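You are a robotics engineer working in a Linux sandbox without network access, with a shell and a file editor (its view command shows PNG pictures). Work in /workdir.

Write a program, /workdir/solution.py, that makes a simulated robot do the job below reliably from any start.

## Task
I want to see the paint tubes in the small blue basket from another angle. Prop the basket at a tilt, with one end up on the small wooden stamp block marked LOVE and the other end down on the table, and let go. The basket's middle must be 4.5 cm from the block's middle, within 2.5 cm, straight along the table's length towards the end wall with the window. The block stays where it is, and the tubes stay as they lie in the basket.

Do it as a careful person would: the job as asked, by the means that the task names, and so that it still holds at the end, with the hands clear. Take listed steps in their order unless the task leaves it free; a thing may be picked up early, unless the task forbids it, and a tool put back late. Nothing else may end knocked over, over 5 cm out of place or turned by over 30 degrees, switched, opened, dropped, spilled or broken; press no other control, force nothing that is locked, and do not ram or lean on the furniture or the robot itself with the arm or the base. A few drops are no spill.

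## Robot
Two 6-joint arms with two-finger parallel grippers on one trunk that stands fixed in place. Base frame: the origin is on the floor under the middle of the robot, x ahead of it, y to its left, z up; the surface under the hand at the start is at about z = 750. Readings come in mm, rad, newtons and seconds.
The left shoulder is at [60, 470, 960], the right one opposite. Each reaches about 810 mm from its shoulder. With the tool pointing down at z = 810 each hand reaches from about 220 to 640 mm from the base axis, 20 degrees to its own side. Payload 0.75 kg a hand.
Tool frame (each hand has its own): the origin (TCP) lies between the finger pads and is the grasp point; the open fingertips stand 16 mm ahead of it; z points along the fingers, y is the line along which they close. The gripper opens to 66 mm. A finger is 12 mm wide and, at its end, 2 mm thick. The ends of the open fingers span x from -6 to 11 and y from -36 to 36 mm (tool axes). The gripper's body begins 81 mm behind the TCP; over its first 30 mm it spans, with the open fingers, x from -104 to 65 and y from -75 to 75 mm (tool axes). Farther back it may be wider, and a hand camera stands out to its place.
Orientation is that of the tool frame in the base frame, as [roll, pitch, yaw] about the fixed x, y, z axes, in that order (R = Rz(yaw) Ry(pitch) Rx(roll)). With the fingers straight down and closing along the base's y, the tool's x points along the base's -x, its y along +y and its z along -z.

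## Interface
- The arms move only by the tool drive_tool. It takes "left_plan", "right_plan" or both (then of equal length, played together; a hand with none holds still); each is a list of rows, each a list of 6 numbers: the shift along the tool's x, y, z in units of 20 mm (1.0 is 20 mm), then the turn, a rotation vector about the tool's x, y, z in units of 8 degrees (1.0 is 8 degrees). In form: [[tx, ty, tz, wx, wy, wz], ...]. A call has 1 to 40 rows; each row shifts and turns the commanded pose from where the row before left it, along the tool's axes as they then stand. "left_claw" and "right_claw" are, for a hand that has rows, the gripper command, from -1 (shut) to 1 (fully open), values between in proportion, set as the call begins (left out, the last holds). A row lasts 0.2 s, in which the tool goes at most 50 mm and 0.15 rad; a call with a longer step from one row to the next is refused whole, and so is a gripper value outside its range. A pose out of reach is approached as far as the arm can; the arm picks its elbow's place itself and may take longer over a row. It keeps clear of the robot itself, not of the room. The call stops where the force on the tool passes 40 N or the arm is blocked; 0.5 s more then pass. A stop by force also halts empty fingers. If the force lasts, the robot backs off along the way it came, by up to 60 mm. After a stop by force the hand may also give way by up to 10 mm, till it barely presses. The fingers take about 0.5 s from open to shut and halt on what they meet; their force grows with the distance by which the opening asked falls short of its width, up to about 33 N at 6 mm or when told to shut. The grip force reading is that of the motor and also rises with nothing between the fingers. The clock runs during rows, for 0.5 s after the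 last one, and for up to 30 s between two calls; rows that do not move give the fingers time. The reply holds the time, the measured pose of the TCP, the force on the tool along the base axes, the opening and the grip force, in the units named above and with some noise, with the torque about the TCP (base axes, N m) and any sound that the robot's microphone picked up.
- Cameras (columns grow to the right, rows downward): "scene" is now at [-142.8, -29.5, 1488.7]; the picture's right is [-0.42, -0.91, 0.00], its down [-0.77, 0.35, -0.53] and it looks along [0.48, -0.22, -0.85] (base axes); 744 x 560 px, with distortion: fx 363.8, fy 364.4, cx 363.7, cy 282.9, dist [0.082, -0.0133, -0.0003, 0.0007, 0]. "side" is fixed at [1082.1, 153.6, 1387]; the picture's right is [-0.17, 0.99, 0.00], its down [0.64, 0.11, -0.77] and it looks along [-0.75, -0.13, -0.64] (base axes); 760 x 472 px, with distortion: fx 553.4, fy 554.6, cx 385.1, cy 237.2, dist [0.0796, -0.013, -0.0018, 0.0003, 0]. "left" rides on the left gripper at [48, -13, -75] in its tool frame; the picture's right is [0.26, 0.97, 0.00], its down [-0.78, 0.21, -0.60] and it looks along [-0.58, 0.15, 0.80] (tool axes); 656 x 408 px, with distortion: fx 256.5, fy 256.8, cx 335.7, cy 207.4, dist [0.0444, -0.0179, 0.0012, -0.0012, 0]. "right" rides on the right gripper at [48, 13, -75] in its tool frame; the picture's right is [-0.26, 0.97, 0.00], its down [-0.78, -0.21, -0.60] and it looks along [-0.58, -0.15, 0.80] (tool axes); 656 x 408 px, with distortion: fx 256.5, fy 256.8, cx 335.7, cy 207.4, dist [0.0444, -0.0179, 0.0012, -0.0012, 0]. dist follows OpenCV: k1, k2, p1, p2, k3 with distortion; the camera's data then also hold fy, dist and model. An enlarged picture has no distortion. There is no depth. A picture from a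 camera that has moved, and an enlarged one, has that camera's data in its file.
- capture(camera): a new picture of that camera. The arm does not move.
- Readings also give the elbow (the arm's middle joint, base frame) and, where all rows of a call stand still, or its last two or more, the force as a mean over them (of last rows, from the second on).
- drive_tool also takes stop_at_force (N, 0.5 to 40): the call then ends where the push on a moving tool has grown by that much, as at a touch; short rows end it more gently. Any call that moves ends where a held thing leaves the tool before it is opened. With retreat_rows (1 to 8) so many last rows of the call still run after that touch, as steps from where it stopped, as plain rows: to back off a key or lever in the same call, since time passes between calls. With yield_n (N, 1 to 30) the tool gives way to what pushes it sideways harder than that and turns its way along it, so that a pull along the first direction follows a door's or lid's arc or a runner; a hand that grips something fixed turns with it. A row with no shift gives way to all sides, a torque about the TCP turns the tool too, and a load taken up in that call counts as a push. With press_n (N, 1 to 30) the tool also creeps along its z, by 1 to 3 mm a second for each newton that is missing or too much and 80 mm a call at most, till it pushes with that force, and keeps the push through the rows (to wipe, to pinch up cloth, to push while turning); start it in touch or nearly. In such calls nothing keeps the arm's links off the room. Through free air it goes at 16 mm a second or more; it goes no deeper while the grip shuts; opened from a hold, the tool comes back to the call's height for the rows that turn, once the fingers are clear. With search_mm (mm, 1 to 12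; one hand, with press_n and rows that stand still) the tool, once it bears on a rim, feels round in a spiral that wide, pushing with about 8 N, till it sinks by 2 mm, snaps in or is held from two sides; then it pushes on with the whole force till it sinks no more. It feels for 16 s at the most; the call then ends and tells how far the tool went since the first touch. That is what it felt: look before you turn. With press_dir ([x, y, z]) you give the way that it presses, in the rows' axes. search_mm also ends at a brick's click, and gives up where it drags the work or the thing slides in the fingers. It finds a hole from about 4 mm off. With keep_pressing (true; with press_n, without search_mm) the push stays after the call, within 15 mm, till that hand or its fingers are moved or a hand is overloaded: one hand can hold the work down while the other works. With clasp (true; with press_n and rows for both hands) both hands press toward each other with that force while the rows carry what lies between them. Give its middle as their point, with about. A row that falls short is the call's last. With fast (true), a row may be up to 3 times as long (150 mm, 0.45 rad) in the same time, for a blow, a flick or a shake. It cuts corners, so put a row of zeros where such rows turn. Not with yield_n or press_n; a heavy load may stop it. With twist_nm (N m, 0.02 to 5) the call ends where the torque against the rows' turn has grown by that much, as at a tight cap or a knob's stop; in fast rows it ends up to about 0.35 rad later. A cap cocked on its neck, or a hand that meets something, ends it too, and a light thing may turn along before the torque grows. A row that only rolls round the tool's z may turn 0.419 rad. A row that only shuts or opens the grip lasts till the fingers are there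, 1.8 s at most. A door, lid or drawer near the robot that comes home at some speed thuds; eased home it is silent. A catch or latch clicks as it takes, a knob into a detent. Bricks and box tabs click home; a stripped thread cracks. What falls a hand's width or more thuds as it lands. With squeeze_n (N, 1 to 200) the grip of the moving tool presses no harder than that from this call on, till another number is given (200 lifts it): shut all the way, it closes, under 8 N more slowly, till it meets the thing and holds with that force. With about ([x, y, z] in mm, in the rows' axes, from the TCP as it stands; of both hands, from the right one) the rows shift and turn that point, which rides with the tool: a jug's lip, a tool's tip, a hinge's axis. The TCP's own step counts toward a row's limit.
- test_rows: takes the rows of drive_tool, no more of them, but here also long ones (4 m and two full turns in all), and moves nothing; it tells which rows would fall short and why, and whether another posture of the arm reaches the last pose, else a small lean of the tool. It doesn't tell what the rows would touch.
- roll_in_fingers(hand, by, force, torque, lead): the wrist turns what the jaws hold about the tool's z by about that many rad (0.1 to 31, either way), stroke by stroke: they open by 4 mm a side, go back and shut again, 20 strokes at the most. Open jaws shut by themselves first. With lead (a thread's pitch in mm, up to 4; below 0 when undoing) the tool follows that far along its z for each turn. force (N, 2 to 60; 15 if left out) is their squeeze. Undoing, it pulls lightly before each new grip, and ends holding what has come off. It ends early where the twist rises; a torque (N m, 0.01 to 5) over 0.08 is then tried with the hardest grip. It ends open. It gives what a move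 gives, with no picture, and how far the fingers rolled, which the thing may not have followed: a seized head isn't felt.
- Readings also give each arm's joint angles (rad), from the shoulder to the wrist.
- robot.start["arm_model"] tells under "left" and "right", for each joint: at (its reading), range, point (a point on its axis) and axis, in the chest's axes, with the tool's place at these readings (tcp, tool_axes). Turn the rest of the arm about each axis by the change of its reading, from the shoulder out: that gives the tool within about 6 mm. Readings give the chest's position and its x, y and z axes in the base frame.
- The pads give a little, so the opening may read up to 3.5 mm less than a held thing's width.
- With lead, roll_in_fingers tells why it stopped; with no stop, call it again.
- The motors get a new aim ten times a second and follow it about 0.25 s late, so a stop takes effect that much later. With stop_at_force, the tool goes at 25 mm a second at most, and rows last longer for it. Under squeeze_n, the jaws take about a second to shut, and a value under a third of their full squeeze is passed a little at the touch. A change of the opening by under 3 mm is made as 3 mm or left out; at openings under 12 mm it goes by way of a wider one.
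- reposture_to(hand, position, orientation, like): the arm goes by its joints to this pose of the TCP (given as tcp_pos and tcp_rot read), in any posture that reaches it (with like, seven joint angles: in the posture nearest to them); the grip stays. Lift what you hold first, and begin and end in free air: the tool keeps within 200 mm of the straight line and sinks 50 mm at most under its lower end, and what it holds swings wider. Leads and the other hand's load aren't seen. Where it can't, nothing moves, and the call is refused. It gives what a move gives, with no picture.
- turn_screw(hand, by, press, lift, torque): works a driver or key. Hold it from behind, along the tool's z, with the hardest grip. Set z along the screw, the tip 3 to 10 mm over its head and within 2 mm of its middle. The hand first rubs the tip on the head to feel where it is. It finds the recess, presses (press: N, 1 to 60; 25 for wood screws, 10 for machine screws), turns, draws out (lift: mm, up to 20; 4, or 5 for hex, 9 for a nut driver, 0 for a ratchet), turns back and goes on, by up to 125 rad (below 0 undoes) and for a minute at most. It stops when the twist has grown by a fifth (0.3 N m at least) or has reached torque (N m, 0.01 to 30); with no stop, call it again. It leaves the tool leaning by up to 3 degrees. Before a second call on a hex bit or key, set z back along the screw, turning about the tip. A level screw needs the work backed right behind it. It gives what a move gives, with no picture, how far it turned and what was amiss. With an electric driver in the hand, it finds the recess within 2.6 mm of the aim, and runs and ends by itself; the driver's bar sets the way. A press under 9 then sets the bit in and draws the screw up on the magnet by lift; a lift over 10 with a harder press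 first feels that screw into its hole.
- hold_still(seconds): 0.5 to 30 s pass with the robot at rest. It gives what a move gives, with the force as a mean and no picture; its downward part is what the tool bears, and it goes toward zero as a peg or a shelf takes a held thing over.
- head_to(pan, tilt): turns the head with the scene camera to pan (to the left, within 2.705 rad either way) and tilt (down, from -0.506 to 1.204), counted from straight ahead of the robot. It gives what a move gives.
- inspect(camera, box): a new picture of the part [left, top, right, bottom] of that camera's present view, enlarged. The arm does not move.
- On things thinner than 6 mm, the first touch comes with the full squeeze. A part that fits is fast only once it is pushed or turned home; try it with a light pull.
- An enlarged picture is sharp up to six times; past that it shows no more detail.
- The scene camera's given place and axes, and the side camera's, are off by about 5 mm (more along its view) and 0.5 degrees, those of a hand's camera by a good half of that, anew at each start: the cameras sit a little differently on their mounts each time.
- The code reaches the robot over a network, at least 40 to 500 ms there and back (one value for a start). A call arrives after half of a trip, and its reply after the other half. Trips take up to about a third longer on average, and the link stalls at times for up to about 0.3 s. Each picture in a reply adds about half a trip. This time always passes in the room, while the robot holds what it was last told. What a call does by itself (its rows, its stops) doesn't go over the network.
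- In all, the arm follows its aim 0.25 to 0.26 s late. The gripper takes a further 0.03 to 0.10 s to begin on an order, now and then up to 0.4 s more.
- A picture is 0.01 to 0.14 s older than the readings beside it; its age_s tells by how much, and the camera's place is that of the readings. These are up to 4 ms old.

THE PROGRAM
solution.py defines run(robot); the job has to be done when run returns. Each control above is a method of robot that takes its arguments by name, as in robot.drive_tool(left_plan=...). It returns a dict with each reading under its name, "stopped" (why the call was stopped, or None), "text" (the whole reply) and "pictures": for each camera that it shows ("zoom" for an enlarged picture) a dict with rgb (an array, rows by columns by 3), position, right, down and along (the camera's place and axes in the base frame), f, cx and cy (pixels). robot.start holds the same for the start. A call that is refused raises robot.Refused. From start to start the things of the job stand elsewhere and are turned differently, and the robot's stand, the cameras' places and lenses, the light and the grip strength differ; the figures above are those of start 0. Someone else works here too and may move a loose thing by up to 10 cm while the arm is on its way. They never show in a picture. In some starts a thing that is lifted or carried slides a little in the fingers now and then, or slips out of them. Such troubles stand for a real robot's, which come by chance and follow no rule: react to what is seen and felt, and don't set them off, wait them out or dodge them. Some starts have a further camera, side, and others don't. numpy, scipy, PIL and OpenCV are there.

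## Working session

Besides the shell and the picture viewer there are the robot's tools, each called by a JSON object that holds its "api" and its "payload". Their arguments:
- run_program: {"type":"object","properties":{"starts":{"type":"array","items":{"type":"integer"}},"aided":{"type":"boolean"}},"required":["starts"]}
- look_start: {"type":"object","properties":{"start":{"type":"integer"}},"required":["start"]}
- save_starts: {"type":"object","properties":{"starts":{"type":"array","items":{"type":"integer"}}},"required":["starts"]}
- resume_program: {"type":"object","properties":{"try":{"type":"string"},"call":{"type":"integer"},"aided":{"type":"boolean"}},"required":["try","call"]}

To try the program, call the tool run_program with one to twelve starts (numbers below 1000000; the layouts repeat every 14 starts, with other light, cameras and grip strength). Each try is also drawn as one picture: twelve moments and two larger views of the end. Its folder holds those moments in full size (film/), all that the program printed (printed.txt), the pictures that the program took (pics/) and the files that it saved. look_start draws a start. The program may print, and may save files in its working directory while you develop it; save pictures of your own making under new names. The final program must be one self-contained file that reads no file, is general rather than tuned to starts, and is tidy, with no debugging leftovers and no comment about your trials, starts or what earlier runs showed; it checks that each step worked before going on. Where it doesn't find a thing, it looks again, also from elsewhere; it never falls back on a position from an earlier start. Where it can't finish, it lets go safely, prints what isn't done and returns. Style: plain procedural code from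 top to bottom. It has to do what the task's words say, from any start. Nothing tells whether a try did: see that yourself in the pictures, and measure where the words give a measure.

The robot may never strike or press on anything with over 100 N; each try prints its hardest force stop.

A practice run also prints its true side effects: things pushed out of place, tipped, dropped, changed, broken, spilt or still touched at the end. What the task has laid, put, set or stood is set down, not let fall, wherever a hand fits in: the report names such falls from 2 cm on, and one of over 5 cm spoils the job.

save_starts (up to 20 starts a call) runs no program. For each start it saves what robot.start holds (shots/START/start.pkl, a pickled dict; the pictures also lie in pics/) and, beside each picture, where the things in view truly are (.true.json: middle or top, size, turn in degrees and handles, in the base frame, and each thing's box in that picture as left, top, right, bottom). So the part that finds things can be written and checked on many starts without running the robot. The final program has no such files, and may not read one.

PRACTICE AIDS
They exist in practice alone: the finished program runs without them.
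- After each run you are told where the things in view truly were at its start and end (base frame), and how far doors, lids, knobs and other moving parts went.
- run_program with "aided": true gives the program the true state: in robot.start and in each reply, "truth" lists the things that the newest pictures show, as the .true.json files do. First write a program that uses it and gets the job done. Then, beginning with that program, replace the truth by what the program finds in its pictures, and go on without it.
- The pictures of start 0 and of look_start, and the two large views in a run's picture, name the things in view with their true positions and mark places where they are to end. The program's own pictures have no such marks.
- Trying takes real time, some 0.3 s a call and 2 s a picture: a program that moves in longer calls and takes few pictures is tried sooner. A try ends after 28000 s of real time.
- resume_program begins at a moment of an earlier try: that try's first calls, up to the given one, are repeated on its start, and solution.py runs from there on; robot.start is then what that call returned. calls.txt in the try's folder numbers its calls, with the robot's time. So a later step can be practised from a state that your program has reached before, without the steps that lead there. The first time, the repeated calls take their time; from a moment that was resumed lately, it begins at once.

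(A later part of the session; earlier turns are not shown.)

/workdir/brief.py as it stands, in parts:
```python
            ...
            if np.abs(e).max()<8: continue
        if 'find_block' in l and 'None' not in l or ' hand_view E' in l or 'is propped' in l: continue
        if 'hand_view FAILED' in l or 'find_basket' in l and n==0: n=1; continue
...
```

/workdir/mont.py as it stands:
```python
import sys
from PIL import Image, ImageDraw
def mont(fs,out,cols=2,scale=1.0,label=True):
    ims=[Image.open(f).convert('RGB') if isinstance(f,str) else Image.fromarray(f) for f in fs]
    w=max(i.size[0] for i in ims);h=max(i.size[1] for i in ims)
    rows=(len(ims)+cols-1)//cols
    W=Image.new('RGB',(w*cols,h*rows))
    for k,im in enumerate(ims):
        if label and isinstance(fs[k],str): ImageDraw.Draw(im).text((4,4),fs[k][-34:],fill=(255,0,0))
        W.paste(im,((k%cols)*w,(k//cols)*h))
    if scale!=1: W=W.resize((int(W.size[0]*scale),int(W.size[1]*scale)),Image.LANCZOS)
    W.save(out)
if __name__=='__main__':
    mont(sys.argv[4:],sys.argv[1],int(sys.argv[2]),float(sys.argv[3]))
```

```bash
cd /workdir; for k in 1 2 5 6 7 9 10 13; do echo -n "$k: "; grep -E "hand_view|pinch" runs/011_start$k/out.txt | sed 's/  */ /g; s/\[ /[/g; s/|.*//; s/hand_view //; s/pinch.*gap/P/; s/^[0-9]* t[0-9]* //' | head -7| tr '\n' ';'; echo; done; python3 mont.py m.png 3 0.8 $(ls runs/011_start1/pics/*_left.png | sed -n 2,3p) $(ls runs/011_start1/pics/*_right.png | sed -n 3p) $(ls runs/011_start2/pics/*_left.png | sed -n 2p)  $(ls runs/011_start7/pics/*_left.png | sed -n 3p) $(ls runs/011_start2/pics/*_right.png | sed -n 2p)
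```

```text
1: E [3.6 15.8 -1.2] [-5.2 3. 4.8];FAILED;P 2.3 tcp[74.9 -0.7 41.2];E [1.5 7.4 0.5] [0.7 -1.4 3.3];E [1.7 9.4 0.9] [0.1 -1.7 3.1];P 2.3 tcp[-25.2 49.4 47.1];E [2. 7.2 0.6] [0.8 -1.3 3.5];
2: E [-3.4 -1.3 -3. ] [1. 0.4 1.2];P 65.9 ;E [-3.5 -1.7 -3. ] [1.1 0.6 1.2];FAILED;P 2.3 tcp[84. -1. 43.1];E [3.7 -2.3 2.6] [-0.6 -2. 3.8];E [1.7 -1.9 1.6] [-1. -2.4 3.5];
5: E [9.3 -10.8 6.4] [-3.6 0.5 1.4];FAILED;P 2.2 tcp[76.2 -0. 39.8];E [7.3 -13.2 -2. ] [-2.7 -0.4 1.9];E [7.2 -6.8 -2.5] [-4.4 -0.6 0.1];P 2.2 tcp[-26.8 50.4 45.4];
6: E [1.6 -1.1 4.3] [-1.9 -0.6 2.7];FAILED;P 2.3 tcp[81. 1. 42.5];E [3. -12.5 7.3] [1.9 -0.4 -0. ];E [2.5 -9.4 8. ] [0.8 -0.1 -1.2];P 2.3 tcp[-25.8 47.8 46.6];
7: E [-7.3 -5.6 0.1] [2.3 0.5 1.8];FAILED;P 2.5 tcp[78.9 -0.5 48.2];E [1.6 -0.5 -5.3] [-3.4 -1.7 3.2];E [-0.1 2.1 -7.3] [-3.2 -2.1 4.4];P 2.3 tcp[-27.5 48.6 44.3];E [1. -0.4 -5.9] [-3.4 -1.8 3.3];
9: E [-9.7 21.5 0.9] [0.9 -2.6 -2.7];FAILED;P 2.4 tcp[80.9 1.3 42.6];E [-4.9 17.1 -4. ] [-0.6 -2.1 1.9];E [-7. 19.7 -3.6] [-0.6 -2.1 2.2];P 2.4 tcp[-26.6 47.1 45.6];
10: E [2.7 2.7 0.2] [-1.2 1.4 3.6];FAILED;P 2.1 tcp[83. 0.1 40.7];E [7.7 1.3 -1.6] [1.2 -0.1 1.1];E [8.4 2.4 -1.2] [0.6 -0.2 0.8];P 2.1 tcp[-26.3 46.2 46.8];
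13: E [2.1 -6.6 -3.9] [0.9 -1.3 -2.7];FAILED;P 2.3 tcp[85. 0.4 43.8];E [3.4 -5.2 0.8] [1.2 2.2 -0.8];E [6.2 -5.5 -0.6] [0.4 2. -1.6];P 2.3 tcp[-28.2 51. 44.1];
```

View /workdir/m.png

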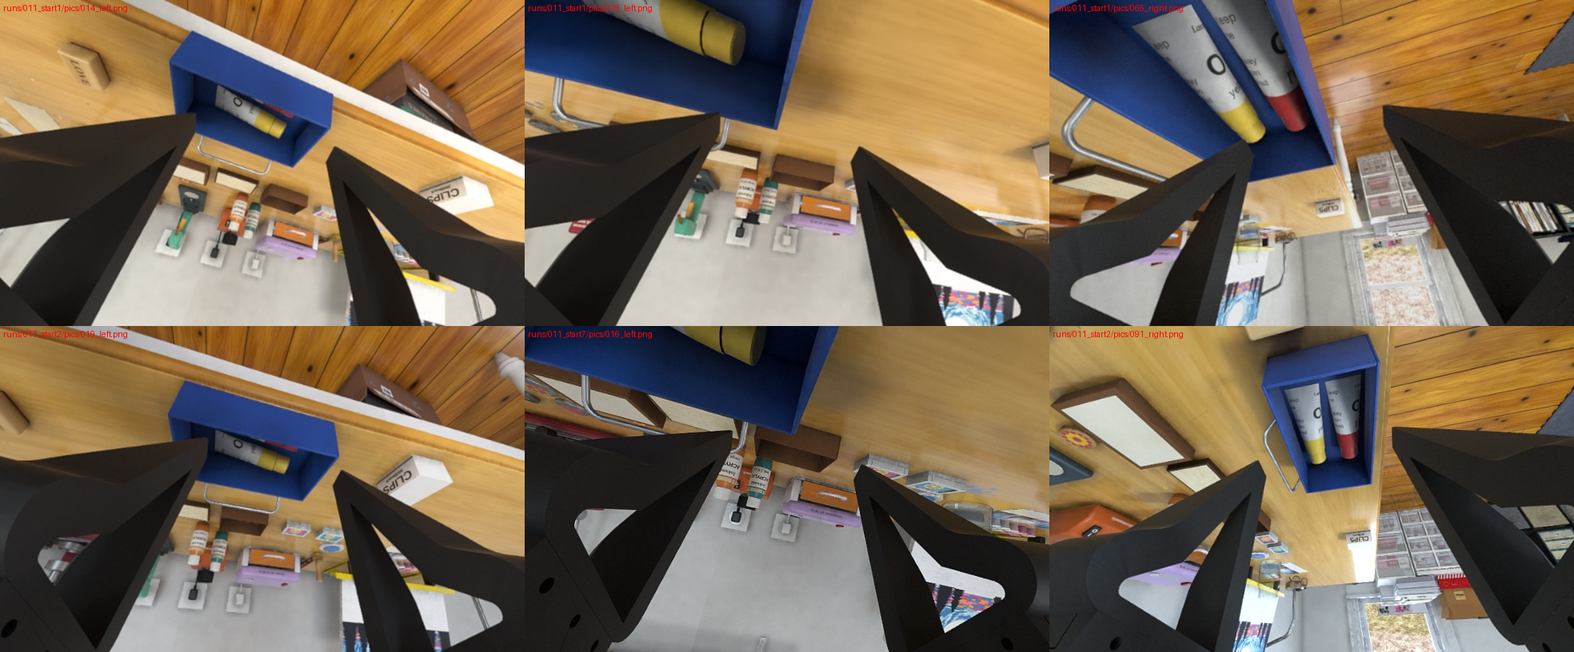

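```bash
cd /workdir && wc -l main.py && cat main.py
```

```text
775 main.py
"""Prop the small blue basket on the stamp block marked LOVE, its low end towards the window.

The head camera finds the table's edge and the block and follows the basket's pose from its outline. One hand brings
the basket near the block if need be; then a hand pinches a wall, tilts the basket and sets it down on block and table.
Poses are 4 x 4 matrices in the base frame, lengths are in mm.
"""
import cv2
import numpy as np
from scipy.spatial.transform import Rotation

UP = np.array([0.0, 0.0, 1.0])
TABLE_Z = 750.0
BASKET = np.array([170.0, 99.8, 54.8])   # body; its frame is in the middle of its underside, x along its length
WALL = 3.0
HANGER = np.array([0.0, 62.0, 76.0])     # middle of the top bar of the wire hanger on one long wall
BLOCK = np.array([50.0, 36.0, 24.0])     # its frame is in the middle of its top, x along the word
OFFSET = 45.0                            # from the block's middle to the basket's
CLEARANCE = 12.0                         # under the basket while it is carried
PINCH_GAP = 30.0                         # opening of the fingers as they pass a wall
LONG_WALL = np.array([0.0, 1.0, 0.0])    # outward normal of the long wall that is free of the hanger

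JOINTS = [0, 1, 3, 4, 5, 6]
# How far each joint rests from its aim, through friction and weight, after turning forwards and backwards.
LAG = np.radians([[-0.12, -0.35, -0.45, -0.2, -0.15, -0.1], [0.15, 1.9, 0.35, 0.35, 0.5, 0.25]])
LOAD_LAG = np.radians([[0, 0, 0, 0, 0, 0], [0, 0.7, 0.2, 0, 0.1, 0]])   # what the basket's weight adds to that
PARKING = {"left": [330.0, 450.0, 1080.0], "right": [300.0, -330.0, 1080.0]}
FINGERS_DOWN = np.diag([-1.0, 1.0, -1.0])

EDGES = np.array([(i, j) for i in range(8) for j in range(i) if np.sum(CORNERS[i] != CORNERS[j]) == 1])
EDGE_FACES = (CORNERS[EDGES[:, 0]] + CORNERS[EDGES[:, 1]]) // 2
# The word LOVE as strokes (width, points), from the middle of the block's top, y downwards.
LETTERS = [(1.9, [(-17.3, -4), (-17.3, 4)]), (0.8, [(-19, 4.3), (-11.7, 4.3), (-11.4, 2.3)]),
           (0.7, [(-19, -4.3), (-15.4, -4.3)]),
           (0.8, [(-5 + 4.1 * np.cos(t), 4.4 * np.sin(t)) for t in np.linspace(0, 2 * np.pi, 25)]),
           (1.8, [(-8.1, -2.8), (-8.8, 0), (-8.1, 2.8)]), (1.8, [(-1.9, -2.8), (-1.2, 0), (-1.9, 2.8)]),
           (1.8, [(2.6, -4), (5.7, 3.7)]), (0.8, [(9.3, -4.3), (5.8, 4.4)]),
           (0.7, [(0.8, -4.3), (4.6, -4.3)]), (0.7, [(7.6, -4.3), (10.5, -4.3)]),
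           (1.9, [(13.3, -4), (13.3, 4)]), (0.8, [(11.4, -4.3), (18.6, -4.3), (18.7, -2.5)]),
           (0.8, [(13.3, -0.1), (17.2, -0.1)]), (0.8, [(11.4, 4.3), (19, 4.3), (19.3, 2.3)])]


# ---------------------------------------------------------------- geometry

def turn(vector):
    return Rotation.from_rotvec(vector).as_matrix()


def turn_vector(matrix):
    return Rotation.from_matrix(matrix).as_rotvec()


def pose_of(position, axes):
    pose = np.eye(4)
    pose[:3, :3], pose[:3, 3] = axes, position
    return pose


def level_pose(position, yaw):
    return pose_of(position, turn(UP * yaw))


def yaw_of(pose):
    return np.arctan2(pose[1, 0], pose[0, 0])


def tilt_of(pose):
    return np.degrees(np.arccos(min(1.0, pose[2, 2])))


def shifted(pose, by):
    return pose_of(pose[:3, 3] + by, pose[:3, :3])


def to_world(pose, points):
    return np.asarray(points) @ pose[:3, :3].T + pose[:3, 3]


def to_local(pose, points):
    return (np.asarray(points) - pose[:3, 3]) @ pose[:3, :3]


def basket_middle(pose):
    return to_world(pose, UP * BASKET[2] / 2)


def basket_corners(pose):
    return to_world(pose, (CORNERS + UP) * BASKET / 2)


def apart(first, second):
    """The farthest that a corner of the basket lies from itself in two poses."""
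    return np.linalg.norm(basket_corners(first) - basket_corners(second), axis=1).max()


def between(first, last, step):
    """Even steps from one pose to another; a radian counts as 200 mm."""
    shift, twist = last[:3, 3] - first[:3, 3], turn_vector(first[:3, :3].T @ last[:3, :3])
    count = max(1, int(np.ceil(max(np.linalg.norm(shift), 200 * np.linalg.norm(twist)) / step)))
    return [pose_of(first[:3, 3] + shift * k / count, first[:3, :3] @ turn(twist * k / count))
            for k in range(1, count + 1)]


# ---------------------------------------------------------------- arms

def new_arm(start, name):
    model, chest = start["arm_model"][name], np.array(start["chest position"])
    axes = np.array(model["axis"])[JOINTS]
    arm = dict(name=name, at=np.array(model["at"])[JOINTS], points=np.array(model["point"])[JOINTS] + chest,
               axes=axes / np.linalg.norm(axes, axis=1)[:, None], range=np.array(model["range"])[JOINTS],
               tool=pose_of(model["tcp"] + chest, turn(turn_vector(np.array(model["tool_axes"]).T))),
               lag=LAG, error=np.eye(4))
    take_reading(arm, start)
    arm["aim"] = arm["joints"]
    arm["parking"] = pose_of(PARKING[name], FINGERS_DOWN)
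    arm["parked"] = inverse(arm, arm["parking"], arm["joints"])
    return arm


def take_reading(arm, reply):
    arm["joints"] = np.array(reply[arm["name"] + "_joint angles"])[JOINTS]
    arm["pose"] = forward(arm, arm["joints"])[0]
    arm["gap"] = reply[arm["name"] + "_finger_gap"]


def forward(arm, joints):
    """The tool's pose and Jacobian at these joint angles."""
    chain, axes, points = np.eye(4), [], []
    for axis, point, link in zip(arm["axes"], arm["points"], turn(arm["axes"] * (joints - arm["at"])[:, None])):
        axes.append(chain[:3, :3] @ axis)
        points.append(to_world(chain, point))
        chain = chain @ pose_of(point - link @ point, link)
    pose = chain @ arm["tool"]
    return pose, np.c_[np.cross(axes, pose[:3, 3] - points), 200 * np.array(axes)].T


def inverse(arm, pose, joints):
    """Joint angles near the given ones that put the tool at a pose; None if there are none."""
    for _ in range(40):
        now, jacobian = forward(arm, joints)
        miss = np.r_[pose[:3, 3] - now[:3, 3], 200 * turn_vector(pose[:3, :3] @ now[:3, :3].T)]
        if np.linalg.norm(miss) < 0.05:
            return joints if np.all((joints > arm["range"][:, 0]) & (joints < arm["range"][:, 1])) else None
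        step = np.linalg.solve(jacobian.T @ jacobian + 4 * np.eye(6), jacobian.T @ miss)
        joints = joints + step * min(1, 0.3 / np.abs(step).max())
    return None


def as_read(arm, pose):
    """The pose that the readings give when the tool truly is at this one."""
    return pose_of(pose[:3, 3] - arm["error"][:3, 3], arm["error"][:3, :3].T @ pose[:3, :3])


def reaches(arm, pose, spare):
    """Whether the tool gets to a pose with its wrist well bent and this much of the arm's length to spare."""
    pose = as_read(arm, pose)
    wrist = to_world(pose, [0, 0, -200])
    joints = inverse(arm, pose, arm["parked"]) if np.linalg.norm(wrist - arm["points"][1]) + spare < 602 else None
    return joints is not None and joints[4] > np.radians(12)


def play(robot, arm, aims, **options):
    """Send the joints' aims as rows; tells whether they ran to their end."""
    rows, last = [], forward(arm, arm["aim"])[0]
    for aim in aims:
        for pose in between(last, forward(arm, aim)[0], 28):
            row = np.linalg.inv(last) @ pose
            rows.append(np.r_[row[:3, 3] / 20, turn_vector(row[:3, :3]) / np.radians(8)].tolist())
            last = pose
    for first in range(0, len(rows), 40):
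        reply = robot.drive_tool(**{arm["name"] + "_plan": rows[first:first + 40]}, **options)
        take_reading(arm, reply)
        if reply["stopped"]:
            print(f"The {arm['name']} arm stopped: {reply['stopped']}")
            arm["aim"] = arm["joints"]
            return False
    arm["aim"] = aims[-1]
    return True


def move(robot, arm, goals, step):
    """Go through poses (as read), aiming each joint past its goal by its lag; slow moves improve the lags."""
    joints, held, aim, last = arm["joints"], arm["joints"], arm["aim"], arm["pose"]
    aims, way = [], np.zeros(6)
    for goal in goals:
        for pose in between(last, goal, step):
            joints = inverse(arm, pose, joints)
            if joints is None:
                return False
            moving = np.abs(joints - held) > np.radians(0.12)
            way = np.where(moving, np.sign(joints - held), way)
            lag = np.where(way > 0, *arm["lag"])
            if not aims:
                aims.append(np.where(moving, held - lag, aim))
            held, aim = np.where(moving, joints, held), np.where(moving, joints - lag, aim)
            aims.append(aim)
        last = goal
    if not play(robot, arm, aims + [aim]):
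        return False
    if step < 20:
        learnt = arm["lag"] + 0.7 * np.array([way > 0, way < 0]) * (arm["joints"] - aim - arm["lag"])
        arm["lag"] = np.clip(learnt, LAG - np.radians(1.0), LAG + np.radians(2.2))
    return True


def move_exactly(robot, arm, goal, step):
    for _ in range(4):
        if not move(robot, arm, [goal], step):
            return False
        if np.linalg.norm(arm["pose"][:3, 3] - goal[:3, 3]) < 2.5:
            return True
    return np.linalg.norm(arm["pose"][:3, 3] - goal[:3, 3]) < 6


def set_gap(robot, arm, gap):
    return play(robot, arm, [arm["aim"]] * 4, **{arm["name"] + "_claw": gap / 33 - 1})


def holds_wall(arm):
    return 0.8 < arm["gap"] < 7


def park(robot, arm):
    """Take an empty hand straight up from the table and out of the head camera's way."""
    arm["lag"] = LAG
    for _ in range(5):
        if arm["pose"][2, 3] < TABLE_Z + 105:
            move(robot, arm, [shifted(arm["pose"], UP * (TABLE_Z + 120 - arm["pose"][2, 3]))], 10)
    arm["lag"] = LAG
    for _ in range(3):
        if np.linalg.norm(arm["pose"][:3, 3] - arm["parking"][:3, 3]) < 25:
            return
        raised = shifted(arm["pose"], UP * max(0, TABLE_Z + 190 - arm["pose"][2, 3]))
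        move(robot, arm, [raised, arm["parking"]], 26)
    take_reading(arm, robot.reposture_to(hand=arm["name"], position=PARKING[arm["name"]], orientation=[np.pi, 0, np.pi],
                                         like=np.insert(arm["parked"], 2, 0.0).tolist()))
    arm["aim"] = arm["parked"]


# ---------------------------------------------------------------- cameras

def view_of(picture, mount=np.eye(4)):
    axes = np.array([picture["right"], picture["down"], picture["along"]]).T
    lens = np.array([[picture["f"], 0, picture["cx"]], [0, picture.get("fy", picture["f"]), picture["cy"]], [0, 0, 1]])
    return dict(rgb=np.ascontiguousarray(picture["rgb"]), lens=lens, dist=np.array(picture.get("dist", [0.0] * 5)),
                pose=pose_of(picture["position"], turn(turn_vector(axes))) @ mount)


def to_pixels(view, points):
    local = to_local(view["pose"], points)
    flat = local[..., :2] / np.maximum(local[..., 2:], 1)
    square = np.minimum(np.sum(flat ** 2, axis=-1, keepdims=True), 3)
    bent = flat * (1 + view["dist"][0] * square + view["dist"][1] * square ** 2)
    return bent * np.diag(view["lens"])[:2] + view["lens"][:2, 2]


def to_rays(view, pixels):
    flat = cv2.undistortPoints(np.reshape(pixels, (-1, 1, 2)).astype(float), view["lens"], view["dist"])[:, 0]
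    rays = np.c_[flat, np.ones(len(flat))] @ view["pose"][:3, :3].T
    return rays / np.linalg.norm(rays, axis=1)[:, None]


def on_level(view, pixels, height):
    """Where the pixels' rays meet a level plane."""
    rays, eye = to_rays(view, pixels), view["pose"][:3, 3]
    return eye + rays * (height - eye[2]) / np.minimum(rays[:, 2:], -1e-3)


def sample(image, pixels):
    pixels = np.float32(pixels)
    return cv2.remap(image, pixels[..., 0], pixels[..., 1], cv2.INTER_LINEAR, borderMode=cv2.BORDER_REPLICATE)


def is_wood(colours):
    return colours[..., 0] - colours[..., 2] > 0.25 * colours[..., 0] + 5


def look(robot, world):
    world["scene"] = robot.capture(camera="scene")["pictures"]["scene"]
    return view_of(world["scene"], world["mount"])


def turn_head(robot, world, pan, tilt):
    robot.head_to(pan=float(np.clip(pan, -2.7, 2.7)), tilt=float(np.clip(tilt, -0.5, 1.2)))
    return look(robot, world)


def zoom(robot, world, point, radius):
    """An enlarged head picture of what lies within a radius of a point; the head turns to it if it must."""
    view = view_of(world["scene"], world["mount"])
    size, sight = np.array(view["rgb"].shape[1::-1]), point - view["pose"][:3, 3]
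    if np.any(np.abs(to_pixels(view, point) - size / 2) > 0.33 * size):
        view = turn_head(robot, world, np.arctan2(sight[1], sight[0]), np.arctan2(-sight[2], np.hypot(*sight[:2])))
    scale = view["lens"][0, 0] * np.linalg.norm(sight) / (sight @ view["pose"][:3, 2]) ** 2
    half = np.minimum(radius * scale * size / size[1], size / 2)
    middle = np.clip(to_pixels(view, point), half, size - half)
    box = [int(value) for value in np.r_[middle - half, middle + half]]
    return view_of(robot.inspect(camera="scene", box=box)["pictures"]["zoom"], world["mount"])


# ---------------------------------------------------------------- seeing the basket

def blue_mask(rgb):
    smooth = cv2.GaussianBlur(np.float32(rgb), (0, 0), 0.8)
    blueness = (smooth[..., 2] - smooth[..., :2].max(axis=2)) / (smooth[..., 2] + 15)
    return cv2.morphologyEx(np.uint8(blueness > 0.2), cv2.MORPH_OPEN, np.ones((3, 3), np.uint8))


def blue_outline(view):
    """Rays through the borders of blue patches, where these meet wood or white and so not the dark robot."""
    found = cv2.findContours(blue_mask(view["rgb"]), cv2.RETR_EXTERNAL, cv2.CHAIN_APPROX_NONE)[0]
    contours = [contour[:, 0].astype(float) for contour in found if len(contour) > 50]
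    if not contours:
        return np.zeros((0, 3))
    points = np.vstack([contour[::2] for contour in contours])
    tangents = np.vstack([(np.roll(contour, -4, 0) - np.roll(contour, 4, 0))[::2] for contour in contours])
    normals = np.c_[-tangents[:, 1], tangents[:, 0]] / (np.linalg.norm(tangents, axis=1)[:, None] + 1e-6)
    steps = np.arange(-3.5, 5.6, 0.5)
    colours = sample(np.float32(view["rgb"]), points[:, None] + steps[:, None] * normals[:, None])
    inner, outer = colours[:, :2].mean(axis=1), colours[:, -2:].mean(axis=1)
    contrast = outer - inner
    share = np.einsum("nsc,nc->ns", colours - inner[:, None], contrast) / (np.sum(contrast ** 2, axis=1)[:, None] + 1)
    halfway = steps[0] - 0.25 + 0.5 * np.sum(np.clip(1.5 - 2 * share, 0, 1), axis=1)
    inside = np.all((points > 5) & (points < np.array(view["rgb"].shape[1::-1]) - 6), axis=1)
    return to_rays(view, points + halfway[:, None] * normals)[inside & (is_wood(outer) | (outer.min(axis=1) > 130))]


def outside_by(pose, eye, rays):
    """How far each ray passes outside the basket's outline; below zero it goes through the basket."""
    eye = to_local(pose, eye) - UP * BASKET[2] / 2
    on_outline = np.sum(EDGE_FACES * eye > BASKET / 2, axis=1) == 1
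    first, second = CORNERS[EDGES[on_outline].T] * BASKET / 2 - eye
< truncated lines 335-461 >
...y."""
    fine, count = 0.1, 2 * int(21 / pitch) + 1
    ink = np.zeros((round(count * pitch / fine),) * 2, np.uint8)
    for width, points in LETTERS:
        turned = np.array(points) @ turn(UP * yaw)[:2, :2]
        cv2.polylines(ink, [np.int32(turned / fine + len(ink) / 2)], False, 255, int(width / fine))
    return cv2.resize(np.float32(ink), (count, count), interpolation=cv2.INTER_AREA)


def match_word(view, middle, radius, pitch, yaws):
    """How well, and at which pose, the word matches best at the height of the block's top around a point."""
    count = int(radius / pitch)
    rows, columns = np.mgrid[-count:count + 1, -count:count + 1] * pitch
    grid = np.dstack([middle[0] + columns, middle[1] - rows, np.full(rows.shape, TABLE_Z + BLOCK[2])])
    shade = np.log(sample(np.float32(view["rgb"][..., 0]), to_pixels(view, grid)) + 10)
    width = 2 * int(2 / pitch) + 1
    ink = cv2.GaussianBlur(cv2.morphologyEx(shade, cv2.MORPH_BLACKHAT, np.ones((width, width))), (0, 0), 1)
    best = (0, None)
    for yaw in yaws:
        template = cv2.GaussianBlur(word_template(yaw, pitch), (0, 0), 1)
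        _, score, _, (column, row) = cv2.minMaxLoc(cv2.matchTemplate(ink, template, cv2.TM_CCOEFF_NORMED))
        if score > best[0]:
            best = (score, level_pose(grid[row + len(template) // 2, column + len(template) // 2], yaw))
    return best


def confirm_block(view, guess):
    """The block's pose if its word can be read close to where it is thought to be, else None."""
    score, block = match_word(view, guess[:3, 3], 40, 0.5, yaw_of(guess) + np.radians(np.arange(-10, 11, 2)))
    return block if score > 0.72 else None


def search_block(robot, world, spot, radius):
    """Look for the block around a point with the head camera; None if it is not seen there."""
    guess = match_word(zoom(robot, world, spot, radius), spot, radius, 1.0, np.radians(np.arange(0, 360, 7.5)))[1]
    return None if guess is None else confirm_block(zoom(robot, world, guess[:3, 3], 130), guess)


def block_moved(robot, world, block):
    seen = search_block(robot, world, block[:3, 3], 150)
    return seen is not None and np.linalg.norm(seen[:3, 3] - block[:3, 3]) > 8


def find_block(robot, world, basket, last):
    """The block's pose, looked for where it was last seen, then all along the table; None if it is not seen."""
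    spots = [] if last is None else [(last[:3, 3], 150)]
    spots += [(to_world(level_pose(basket[:3, 3], world["yaw"]), [along, -across, 0]), 240)
              for across in (50, 300) for along in (-230, -480, 50, 300)]
    for spot, radius in spots:
        block = search_block(robot, world, spot, radius)
        if block is not None:
            return block
    return None


def find_block_from_above(robot, world, arms, basket):
    """Look for the block beside the basket with the hands' cameras; None if they do not see it."""
    for arm in arms:
        for grip in [grip_on(arm, basket, wall, 35) for wall in (far_wall(basket), LONG_WALL)]:
            if not go_to_view(robot, arm, basket, grip, 260):
                continue
            view = hand_view(robot, arm, basket, 45)
            park(robot, arm)
            if view is not None:
                guess = match_word(view, basket[:3, 3], 300, 1.0, np.radians(np.arange(0, 360, 7.5)))[1]
                block = None if guess is None else confirm_block(view, guess)
                if block is not None:
                    return block
    return None


# ---------------------------------------------------------------- planning

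def over_table(basket):
    return basket_corners(basket)[:, 2].min() - TABLE_Z


def over_block(basket, block, margin=0.0):
    """The least gap between the block's top and the basket's underside, widened by a margin; inf if it is beside it."""
    top = np.stack(np.meshgrid(np.linspace(-1, 1, 7), np.linspace(-1, 1, 7), 0), axis=-1).reshape(-1, 3)
    points = to_local(basket, to_world(block, top * (BLOCK / 2 - 0.5)))
    under = np.all(np.abs(points[:, :2]) < BASKET[:2] / 2 + margin, axis=1)
    return -points[under, 2].max(initial=-np.inf)


def resting_pose(middle, yaw, block, steepest=25):
    """The basket with its middle over a point: flat, or tilted till its near end clears the block that lies under it."""
    basket = level_pose([middle[0], middle[1], TABLE_Z], yaw)
    sign = -np.sign(to_local(basket, block[:3, 3])[0])
    for tilt in np.radians(np.arange(0, steepest + 0.05, 0.1)):
        basket = pose_of([0, 0, 0], turn(UP * yaw) @ turn([0, sign * tilt, 0]))
        basket = shifted(basket, (middle - basket_middle(basket)) * [1, 1, 0] - UP * over_table(basket))
        if over_block(basket, block) > 0:
            break
    return basket


def hovering(pose, block, clearance):
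    """The pose at the height at which the basket is so far over table and block."""
    return shifted(pose, UP * (clearance - min(over_table(pose), over_block(pose, block, 8))))


def approach_poses(target, block):
    """The last two poses over a target. They are less steep than it, so that the tubes do not slide."""
    return [hovering(resting_pose(basket_middle(target), yaw_of(target), block, steepest), block, clearance)
            for steepest, clearance in ((7, CLEARANCE), (11.5, 4))]


def along_table(world, basket):
    """The yaw along the table's length that is nearest to the basket's own."""
    return world["yaw"] + np.pi * (np.cos(yaw_of(basket) - world["yaw"]) < 0)


def goal_pose(world, basket, block):
    """Where the basket is to rest; its middle lies a little towards the hanger from that of its body."""
    yaw = along_table(world, basket)
    middle = to_world(level_pose(block[:3, 3], world["yaw"]), [OFFSET, 0, 0])
    return resting_pose(to_world(level_pose(middle, yaw), 4 * LONG_WALL), yaw, block)


def is_propped(world, basket, block, within):
    goal = goal_pose(world, basket, block)
    placed = np.linalg.norm((basket_middle(basket) - basket_middle(goal))[:2]) < within
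    straight = basket[:3, 0] @ goal[:3, 0] > np.cos(np.radians(12))
    return placed and straight and over_table(basket) < 3 and abs(over_block(basket, block)) < 4


def far_wall(basket):
    """The outward normal of the end wall away from the robot, where a hand hides least from the head camera."""
    return np.array([np.sign(basket[:2, 0] @ basket[:2, 3]), 0.0, 0.0])


def grip_on(arm, basket, wall, lean):
    """The tool's pose in the basket's frame that pinches a wall, leaning in its plane away from the shoulder.

    The fingers go as deep as the tubes let them and as their tapering back edge clears the neighbouring wall."""
    along = np.cross(UP, wall)
    along = -along * np.sign(to_local(basket, arm["points"][1]) @ along)
    half = np.abs(along) @ BASKET / 2 - WALL
    from_corner, sin, cos = min(half, 55), np.sin(np.radians(lean)), np.cos(np.radians(lean))
    depth = min((from_corner * (cos - 0.36 * sin) - 16) / (sin + 0.36 * cos), 14 if wall[0] else 9)
    ahead, back = sin * along - cos * UP, -cos * along - sin * UP
    spot = wall * (BASKET - WALL) / 2 + along * (from_corner - half) + UP * (BASKET[2] - depth)
    return pose_of(spot, np.c_[back, np.cross(ahead, back), ahead])


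def grip_serves(arm, grip, poses, spare):
    return all(reaches(arm, pose @ grip, spare) and reaches(arm, shifted(pose @ grip, UP * 45), 0) for pose in poses)


def first_grip(arm, poses, wall, most):
    """The grip on a wall, leaning by at most so much, with which the arm can have the basket at each of the poses.

    Leaning spares the arm's length but makes the pinch shallower, so the less it leans, the more it has to spare."""
    for lean in range(25, most + 1, 5):
        grip = grip_on(arm, poses[0], wall, lean)
        if grip_serves(arm, grip, poses, 14 + 2 * (55 - lean)):
            return grip
    return None


def handover_poses(world, basket, block):
    """Poses flat on the table, clear of the block on its window side, between the basket's line and the block's."""
    frame = level_pose(block[:3, 3] * [1, 1, 0] + UP * TABLE_Z, world["yaw"])
    aside = to_local(frame, basket[:3, 3])[1]
    edge = np.abs(frame[:3, 0] @ block[:3, :2]) @ BLOCK[:2] / 2
    return [level_pose(to_world(frame, [edge + gap + BASKET[0] / 2, share * aside, 0]), along_table(world, basket))
            for gap in (30, 20) for share in (0.5, 1, 0)]


def plan_step(world, arms, basket, block):
    """The next carry as (arm, grip, target): to the goal by the long wall, else to where the other arm can do that."""
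    goal, ends = goal_pose(world, basket, block), [far_wall(basket), -far_wall(basket)]
    ending = approach_poses(goal, block)
    for arm in arms:
        grip = first_grip(arm, [basket] + ending, LONG_WALL, 45)
        if grip is not None:
            return arm, grip, goal
    spots = [spot for spot in handover_poses(world, basket, block) if apart(basket, spot) > 15]
    for wall in ends:
        options = []
        for giver, taker in (arms, arms[::-1]):
            for spot in spots:
                second = first_grip(taker, [spot] + ending, LONG_WALL, 40)
                first = None if second is None else first_grip(giver, [basket, spot], wall, 50)
                if first is not None:
                    options.append((first[2, 2] + second[2, 2], (giver, first, spot)))
        if options:
            return min(options, key=lambda option: option[0])[1]
    for wall in [LONG_WALL] + ends:
        for arm in arms:
            grip = first_grip(arm, [basket] + ending, wall, 55)
            if grip is not None:
                return arm, grip, goal
    return None


# ---------------------------------------------------------------- handling the basket

def go_to_view(robot, arm, basket, grip, distance):
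    """Bring the open hand, turned nearly as for the grip, to where its camera sees the whole basket from a distance."""
    axes = (basket @ grip)[:3, :3] @ turn([0, np.radians(12), 0])
    pose = as_read(arm, pose_of(basket_middle(basket) - axes @ [-55, 0, distance], axes))
    return set_gap(robot, arm, 66) and move(robot, arm, [shifted(pose, UP * 50), pose], 26)


def pinch(robot, world, arm, basket, grip, target):
    """Take the basket by a wall; gives its pose in the shut hand, or None if it is not held."""
    if not go_to_view(robot, arm, basket, grip, 170):
        return None
    seen = track_basket(robot, world, basket)
    if seen is None or apart(seen, basket) > 25 or hand_view(robot, arm, seen, 45) is None:
        return None
    if not grip_serves(arm, grip, [seen, target], 3):
        return None
    for height, step in ((50, 16), (30, 7), (0, 7)):
        basket = seen
        if not move_exactly(robot, arm, as_read(arm, basket @ shifted(grip, UP * height)), step):
            return None
        if height == 50:
            hand_view(robot, arm, basket, 15)
            set_gap(robot, arm, PINCH_GAP)
            continue
        seen = track_basket(robot, world, basket)
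        if seen is None or apart(seen, basket) > 8:
            return None
    if not set_gap(robot, arm, 0) or not holds_wall(arm):
        return None
    arm["lag"] = arm["lag"] + LOAD_LAG
    basket = track_basket(robot, world, seen)
    return seen if basket is None else basket


def steer(robot, world, arm, basket, target, step):
    """Move the held basket to a pose; gives the pose that it has then, or None if it has left the fingers."""
    hold = np.linalg.inv(basket) @ arm["pose"]
    move(robot, arm, [pose @ hold for pose in between(basket, target, 20)], step)
    if not holds_wall(arm):
        return None
    expected = arm["pose"] @ np.linalg.inv(hold)
    seen = track_basket(robot, world, expected)
    return expected if seen is None else seen


def carry(robot, world, arm, basket, target, block):
    """Lift the basket and bring it just over the target in short, watched legs; gives its pose as steer does."""
    above, close = approach_poses(target, block)
    lifted = level_pose([basket[0, 3], basket[1, 3], above[2, 3]], yaw_of(target))
    lifted[2, 3] = above[2, 3] = max(hovering(pose, block, CLEARANCE)[2, 3]
                                     for pose in [lifted] + between(lifted, above, 10))
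    for leg in [lifted] + between(lifted, above, 60) + [close]:
        for _ in range(5):
            basket = steer(robot, world, arm, basket, leg, 3 if leg is close else 7)
            if basket is None or apart(basket, leg) < 6.5:
                break
        if basket is None or apart(basket, leg) > 11:
            break
    return basket


def set_down(robot, world, arm, basket, block):
    """Lower the held basket where it is until the table, and the block if that is under it, bear it."""
    for press in (1, 1, 2, 3, 4):
        rest = resting_pose(basket_middle(basket), yaw_of(basket), block)
        if np.abs(basket_corners(basket) - basket_corners(rest))[:, 2].max() < 2:
            return
        basket = steer(robot, world, arm, basket, shifted(rest, -UP * press), 2)
        if basket is None:
            return


def let_go(robot, arm):
    if arm["gap"] < PINCH_GAP - 5:
        set_gap(robot, arm, PINCH_GAP)
    park(robot, arm)


def prop_basket(robot, arms):
    """Do the job; gives what is left undone, or None."""
    world = dict(mount=np.eye(4))
    basket = find_basket(robot, world)
    if basket is None:
        return "the blue basket was not found"
    basket = level_head_camera(world, basket)
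    world["yaw"] = find_table_yaw(robot, world, basket)
    if world["yaw"] is None:
        return "the table's edge was not found"
    block = None
    for carries_left in range(10, -1, -1):
        if block is None or basket[2, 3] < TABLE_Z + 6:
            block = find_block(robot, world, basket, block)
            block = find_block_from_above(robot, world, arms, basket) if block is None else block
            if block is None:
                return "the block marked LOVE was not found"
        if is_propped(world, basket, block, 12):
            return None
        step = plan_step(world, arms, basket, block)
        if step is None or not carries_left:
            return "no hand reaches both the basket and its place" if step is None else "the basket would not settle"
        arm, grip, target = step
        held = pinch(robot, world, arm, basket, grip, target)
        if held is not None and not block_moved(robot, world, block):
            held = carry(robot, world, arm, held, target, block)
            if held is not None:
                set_down(robot, world, arm, held, block)
        let_go(robot, arm)
        basket = find_basket(robot, world)
        if basket is None:
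            return "the blue basket was lost from sight"


def run(robot):
    arms = [new_arm(robot.start, name) for name in ("right", "left")]
    for arm in arms:
        park(robot, arm)
    undone = prop_basket(robot, arms)
    print("The basket is propped on the block." if undone is None else f"Not done: {undone}.")
```

```bash
cd /workdir && cat dev.py mk.sh brief.py && ls runs | tail -30 && ls
```

```text
import builtins,pickle
_rec=[]
np.set_printoptions(precision=1,suppress=True,linewidth=200)
_logf=open('out.txt','w')
def print(*a,**k):
    builtins.print(*a,**k,file=_logf); _logf.flush()
_F={}; _last={}; _T={}; _n=[0]; _clock=[0]
def _note(o):
    _clock[0]=o.get('clock',_clock[0])
    for h in('left','right'):
        if h+'_force' in o: _F[h]=[round(x) for x in o[h+'_force']]; _F[h+'m']=o[h+'_moment']
    for t in o.get('truth',[]):
        if t['name'] in('small basket','rubber stamp'): _T[t['name']]=t
    tb=[t for t in o.get('truth',[]) if t['name']=='paint tube']
    if len(tb)==2: _T['tubes']=tb
    B=[t for t in o.get('truth',[]) if t['name']=='small basket']
    for t in tb if B else []:
        y=np.radians(B[0]['yaw']+90); d=np.array(t['centre'])-B[0]['centre']; u,v=d[0]*np.cos(y)+d[1]*np.sin(y)+0.4*B[0]['tilt'],-d[0]*np.sin(y)+d[1]*np.cos(y)
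        k='tube%d'%(v>7)
        if k not in _last or np.hypot(u-_last[k][0],v-_last[k][1])>4:
            if k in _last: print('  TUBE MOVED',_n[0],k,np.round(_last[k]),'->',np.round([u,v]),t['yaw'])
            _last[k]=(u,v)
    s=_T.get('rubber stamp')
    if s and _last.get('s')!=(s['centre'],s['yaw'],s['tilt']):
        _last['s']=(s['centre'],s['yaw'],s['tilt']); print('  TRUE BLOCK',_n[0],_last['s'])
class _R:
    def __init__(s,r): s.r=r; s.start=r.start; s.Refused=r.Refused; _note(r.start)
    def __getattr__(s,n):
        def f(**k):
            o=getattr(s.r,n)(**k); _n[0]+=1; _note(o); return o
        return f
def _P(p):
    if p is None: return 'None'
    return '%s y%.1f p%.1f r%.1f'%(p[:3,3],np.degrees(yaw_of(p)),np.degrees(np.arcsin(-p[2,0])),np.degrees(np.arcsin(p[2,1])))
def _tr():
    t=_T.get('small basket')
    return '' if not t else '| true %s y%d t%d foot%d'%(np.int32(t['centre']),t['yaw'],t['tilt'],t['foot_top_z'][0]-750)
def _wrap(name,fmt):
    f=globals()[name]
    def g(*a,**k):
        r=f(*a,**k); m=fmt(r,*a)
        if m: print('%d t%.0f'%(_n[0],_clock[0]),name,m)
        return r
    globals()[name]=g
def _hold(arm,r):
    if r is None: return ''
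    h=np.linalg.inv(r)@pose_of(arm['pose'][:3,3]+arm['error'][:3,3],arm['error'][:3,:3]@arm['pose'][:3,:3])
    return 'tcp%s'%h[:3,3]
_wrap('find_basket',lambda r,*a:_P(r)+_tr())
_wrap('find_block',lambda r,*a:_P(r))
_wrap('block_moved',lambda r,*a:'MOVED' if r else '')
_wrap('find_block_from_above',lambda r,*a:_P(r))
_wrap('track_basket',lambda r,rb,w,e:'FAILED' if r is None else ('jump %.1f '%apart(r,e)+_P(r)+_tr() if apart(r,e)>6 else ''))
_wrap('hand_view',lambda r,rb,arm,b,sl:'FAILED' if r is None else 'E %s %s'%(arm['error'][:3,3],np.degrees(turn_vector(arm['error'][:3,:3]))))
_wrap('plan_step',lambda r,*a:'None' if r is None else '%s lean %.0f %s -> %s'%(r[0]['name'],np.degrees(np.arccos(-r[1][2,2])),r[1][:3,3],_P(r[2])))
_wrap('pinch',lambda r,rb,w,arm,*a:_P(r)+' gap %s '%arm['gap']+_hold(arm,r)+_tr())
_wrap('steer',lambda r,rb,w,arm,b,t,s:'LOST' if r is None else 'err%s %s low %.1f '%(r[:3,3]-t[:3,3],np.degrees(turn_vector(r[:3,:3]@t[:3,:3].T)),over_table(r))+_hold(arm,r)+_tr())
_mv=open('moves.txt','w')
_play=play
def play(robot,arm,aims,**o):
    j0=arm['joints']; a0=arm['aim']; r=_play(robot,arm,aims,**o)
    _rec.append(dict(n=_n[0],name=arm['name'],j0=j0,a0=a0,aims=np.array(aims),j=arm['joints'],gap=arm['gap'],ok=r,F=_F.get(arm['name']),M=_F.get(arm['name']+'m'),pose=arm['pose'])); pickle.dump(_rec,open('moves.pkl','wb'))
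    with np.printoptions(precision=2):
        builtins.print(_n[0],arm['name'][0],'q',np.degrees(arm['joints']).round(1),'want',np.degrees(aims[-1]-j0),'moved',np.degrees(arm['joints']-j0),'lag',np.degrees(arm['joints']-aims[-1]),'F',_F.get(arm['name']),_F.get(arm['name']+'m'),'gap',arm['gap'],'' if r else 'STOP',file=_mv,flush=True)
    return r
_run=run
def run(robot):
    _run(_R(robot))
    t,s=_T.get('small basket'),_T.get('rubber stamp')
    if t:
        a=np.array([1,1,0])/2**.5; b=np.cross(UP,a); d=np.array(t['centre'])-s['centre']
        print('END along %.1f side %.1f'%(d@a,d@b),_tr(),'tubes',[np.round(_last.get('tube%d'%i,0)) for i in(0,1)],'t',_clock[0])
#!/bin/sh
cat main.py dev.py | sed 's/range(10, -1, -1)/range('${1:-10}', -1, -1)/' > solution.py
import sys,re,glob
import numpy as np
for d in sorted(glob.glob(f'runs/{sys.argv[1]}_start*'),key=lambda d:int(d.split('start')[1])):
    print('==',d); first=True; n=0
    for l in open(d+'/out.txt'):
        l=re.sub(r'\[ ','[',re.sub(' +',' ',l.strip()))
        l=re.sub(r'(\d)\.\d?(?=[ \]|])',r'\1',l)
        if l.startswith('TRUE BLOCK') and first: first=False; continue
        if ' steer err' in l:
            e=np.array(re.search(r'err\[(.*?)\]',l).group(1).split(),float)
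            if np.abs(e).max()<8: continue
        if 'find_block' in l and 'None' not in l or ' hand_view E' in l or 'is propped' in l: continue
        if 'hand_view FAILED' in l or 'find_basket' in l and n==0: n=1; continue
        if 'plan_step' in l: l=l.split('->')[0]
        if ' pinch [' in l: l=l.split('pinch')[0]+'pinch gap'+l.split('gap')[1].split('|')[0]
        if 'find_basket' in l and '|' in l and 'None' not in l:
            if ' t0 foot0' in l or ' t13 foot0' in l: continue
            l=l.split('[')[0]+l.split('|')[1]
        print(' ',l.replace('array','')[:135])
006_start1
006_start10
006_start11
006_start12
006_start2
006_start3
006_start4
006_start5
006_start6
006_start7
006_start8
006_start9
007_start0
007_start12
008_start0
009_start0
009_start12
009_start8
010_start11
010_start3
010_start4
010_start8
011_start1
011_start10
011_start13
011_start2
011_start5
011_start6
011_start7
011_start9
an1.py
an10.py
an2.py
an3.py
an4.py
an5.py
an6.py
an7.py
an8.py
an9.py
brief.py
dev.py
dims.py
lib0.py
m.png
main.py
main_v1.py
mk.sh
mont.py
motion.py
pics
runs
shots
solution.py
start0
summ.py
t_086.png
t_089.png
t_091.png
t_094.png
t_096.png
t_098.png
vision.py
```

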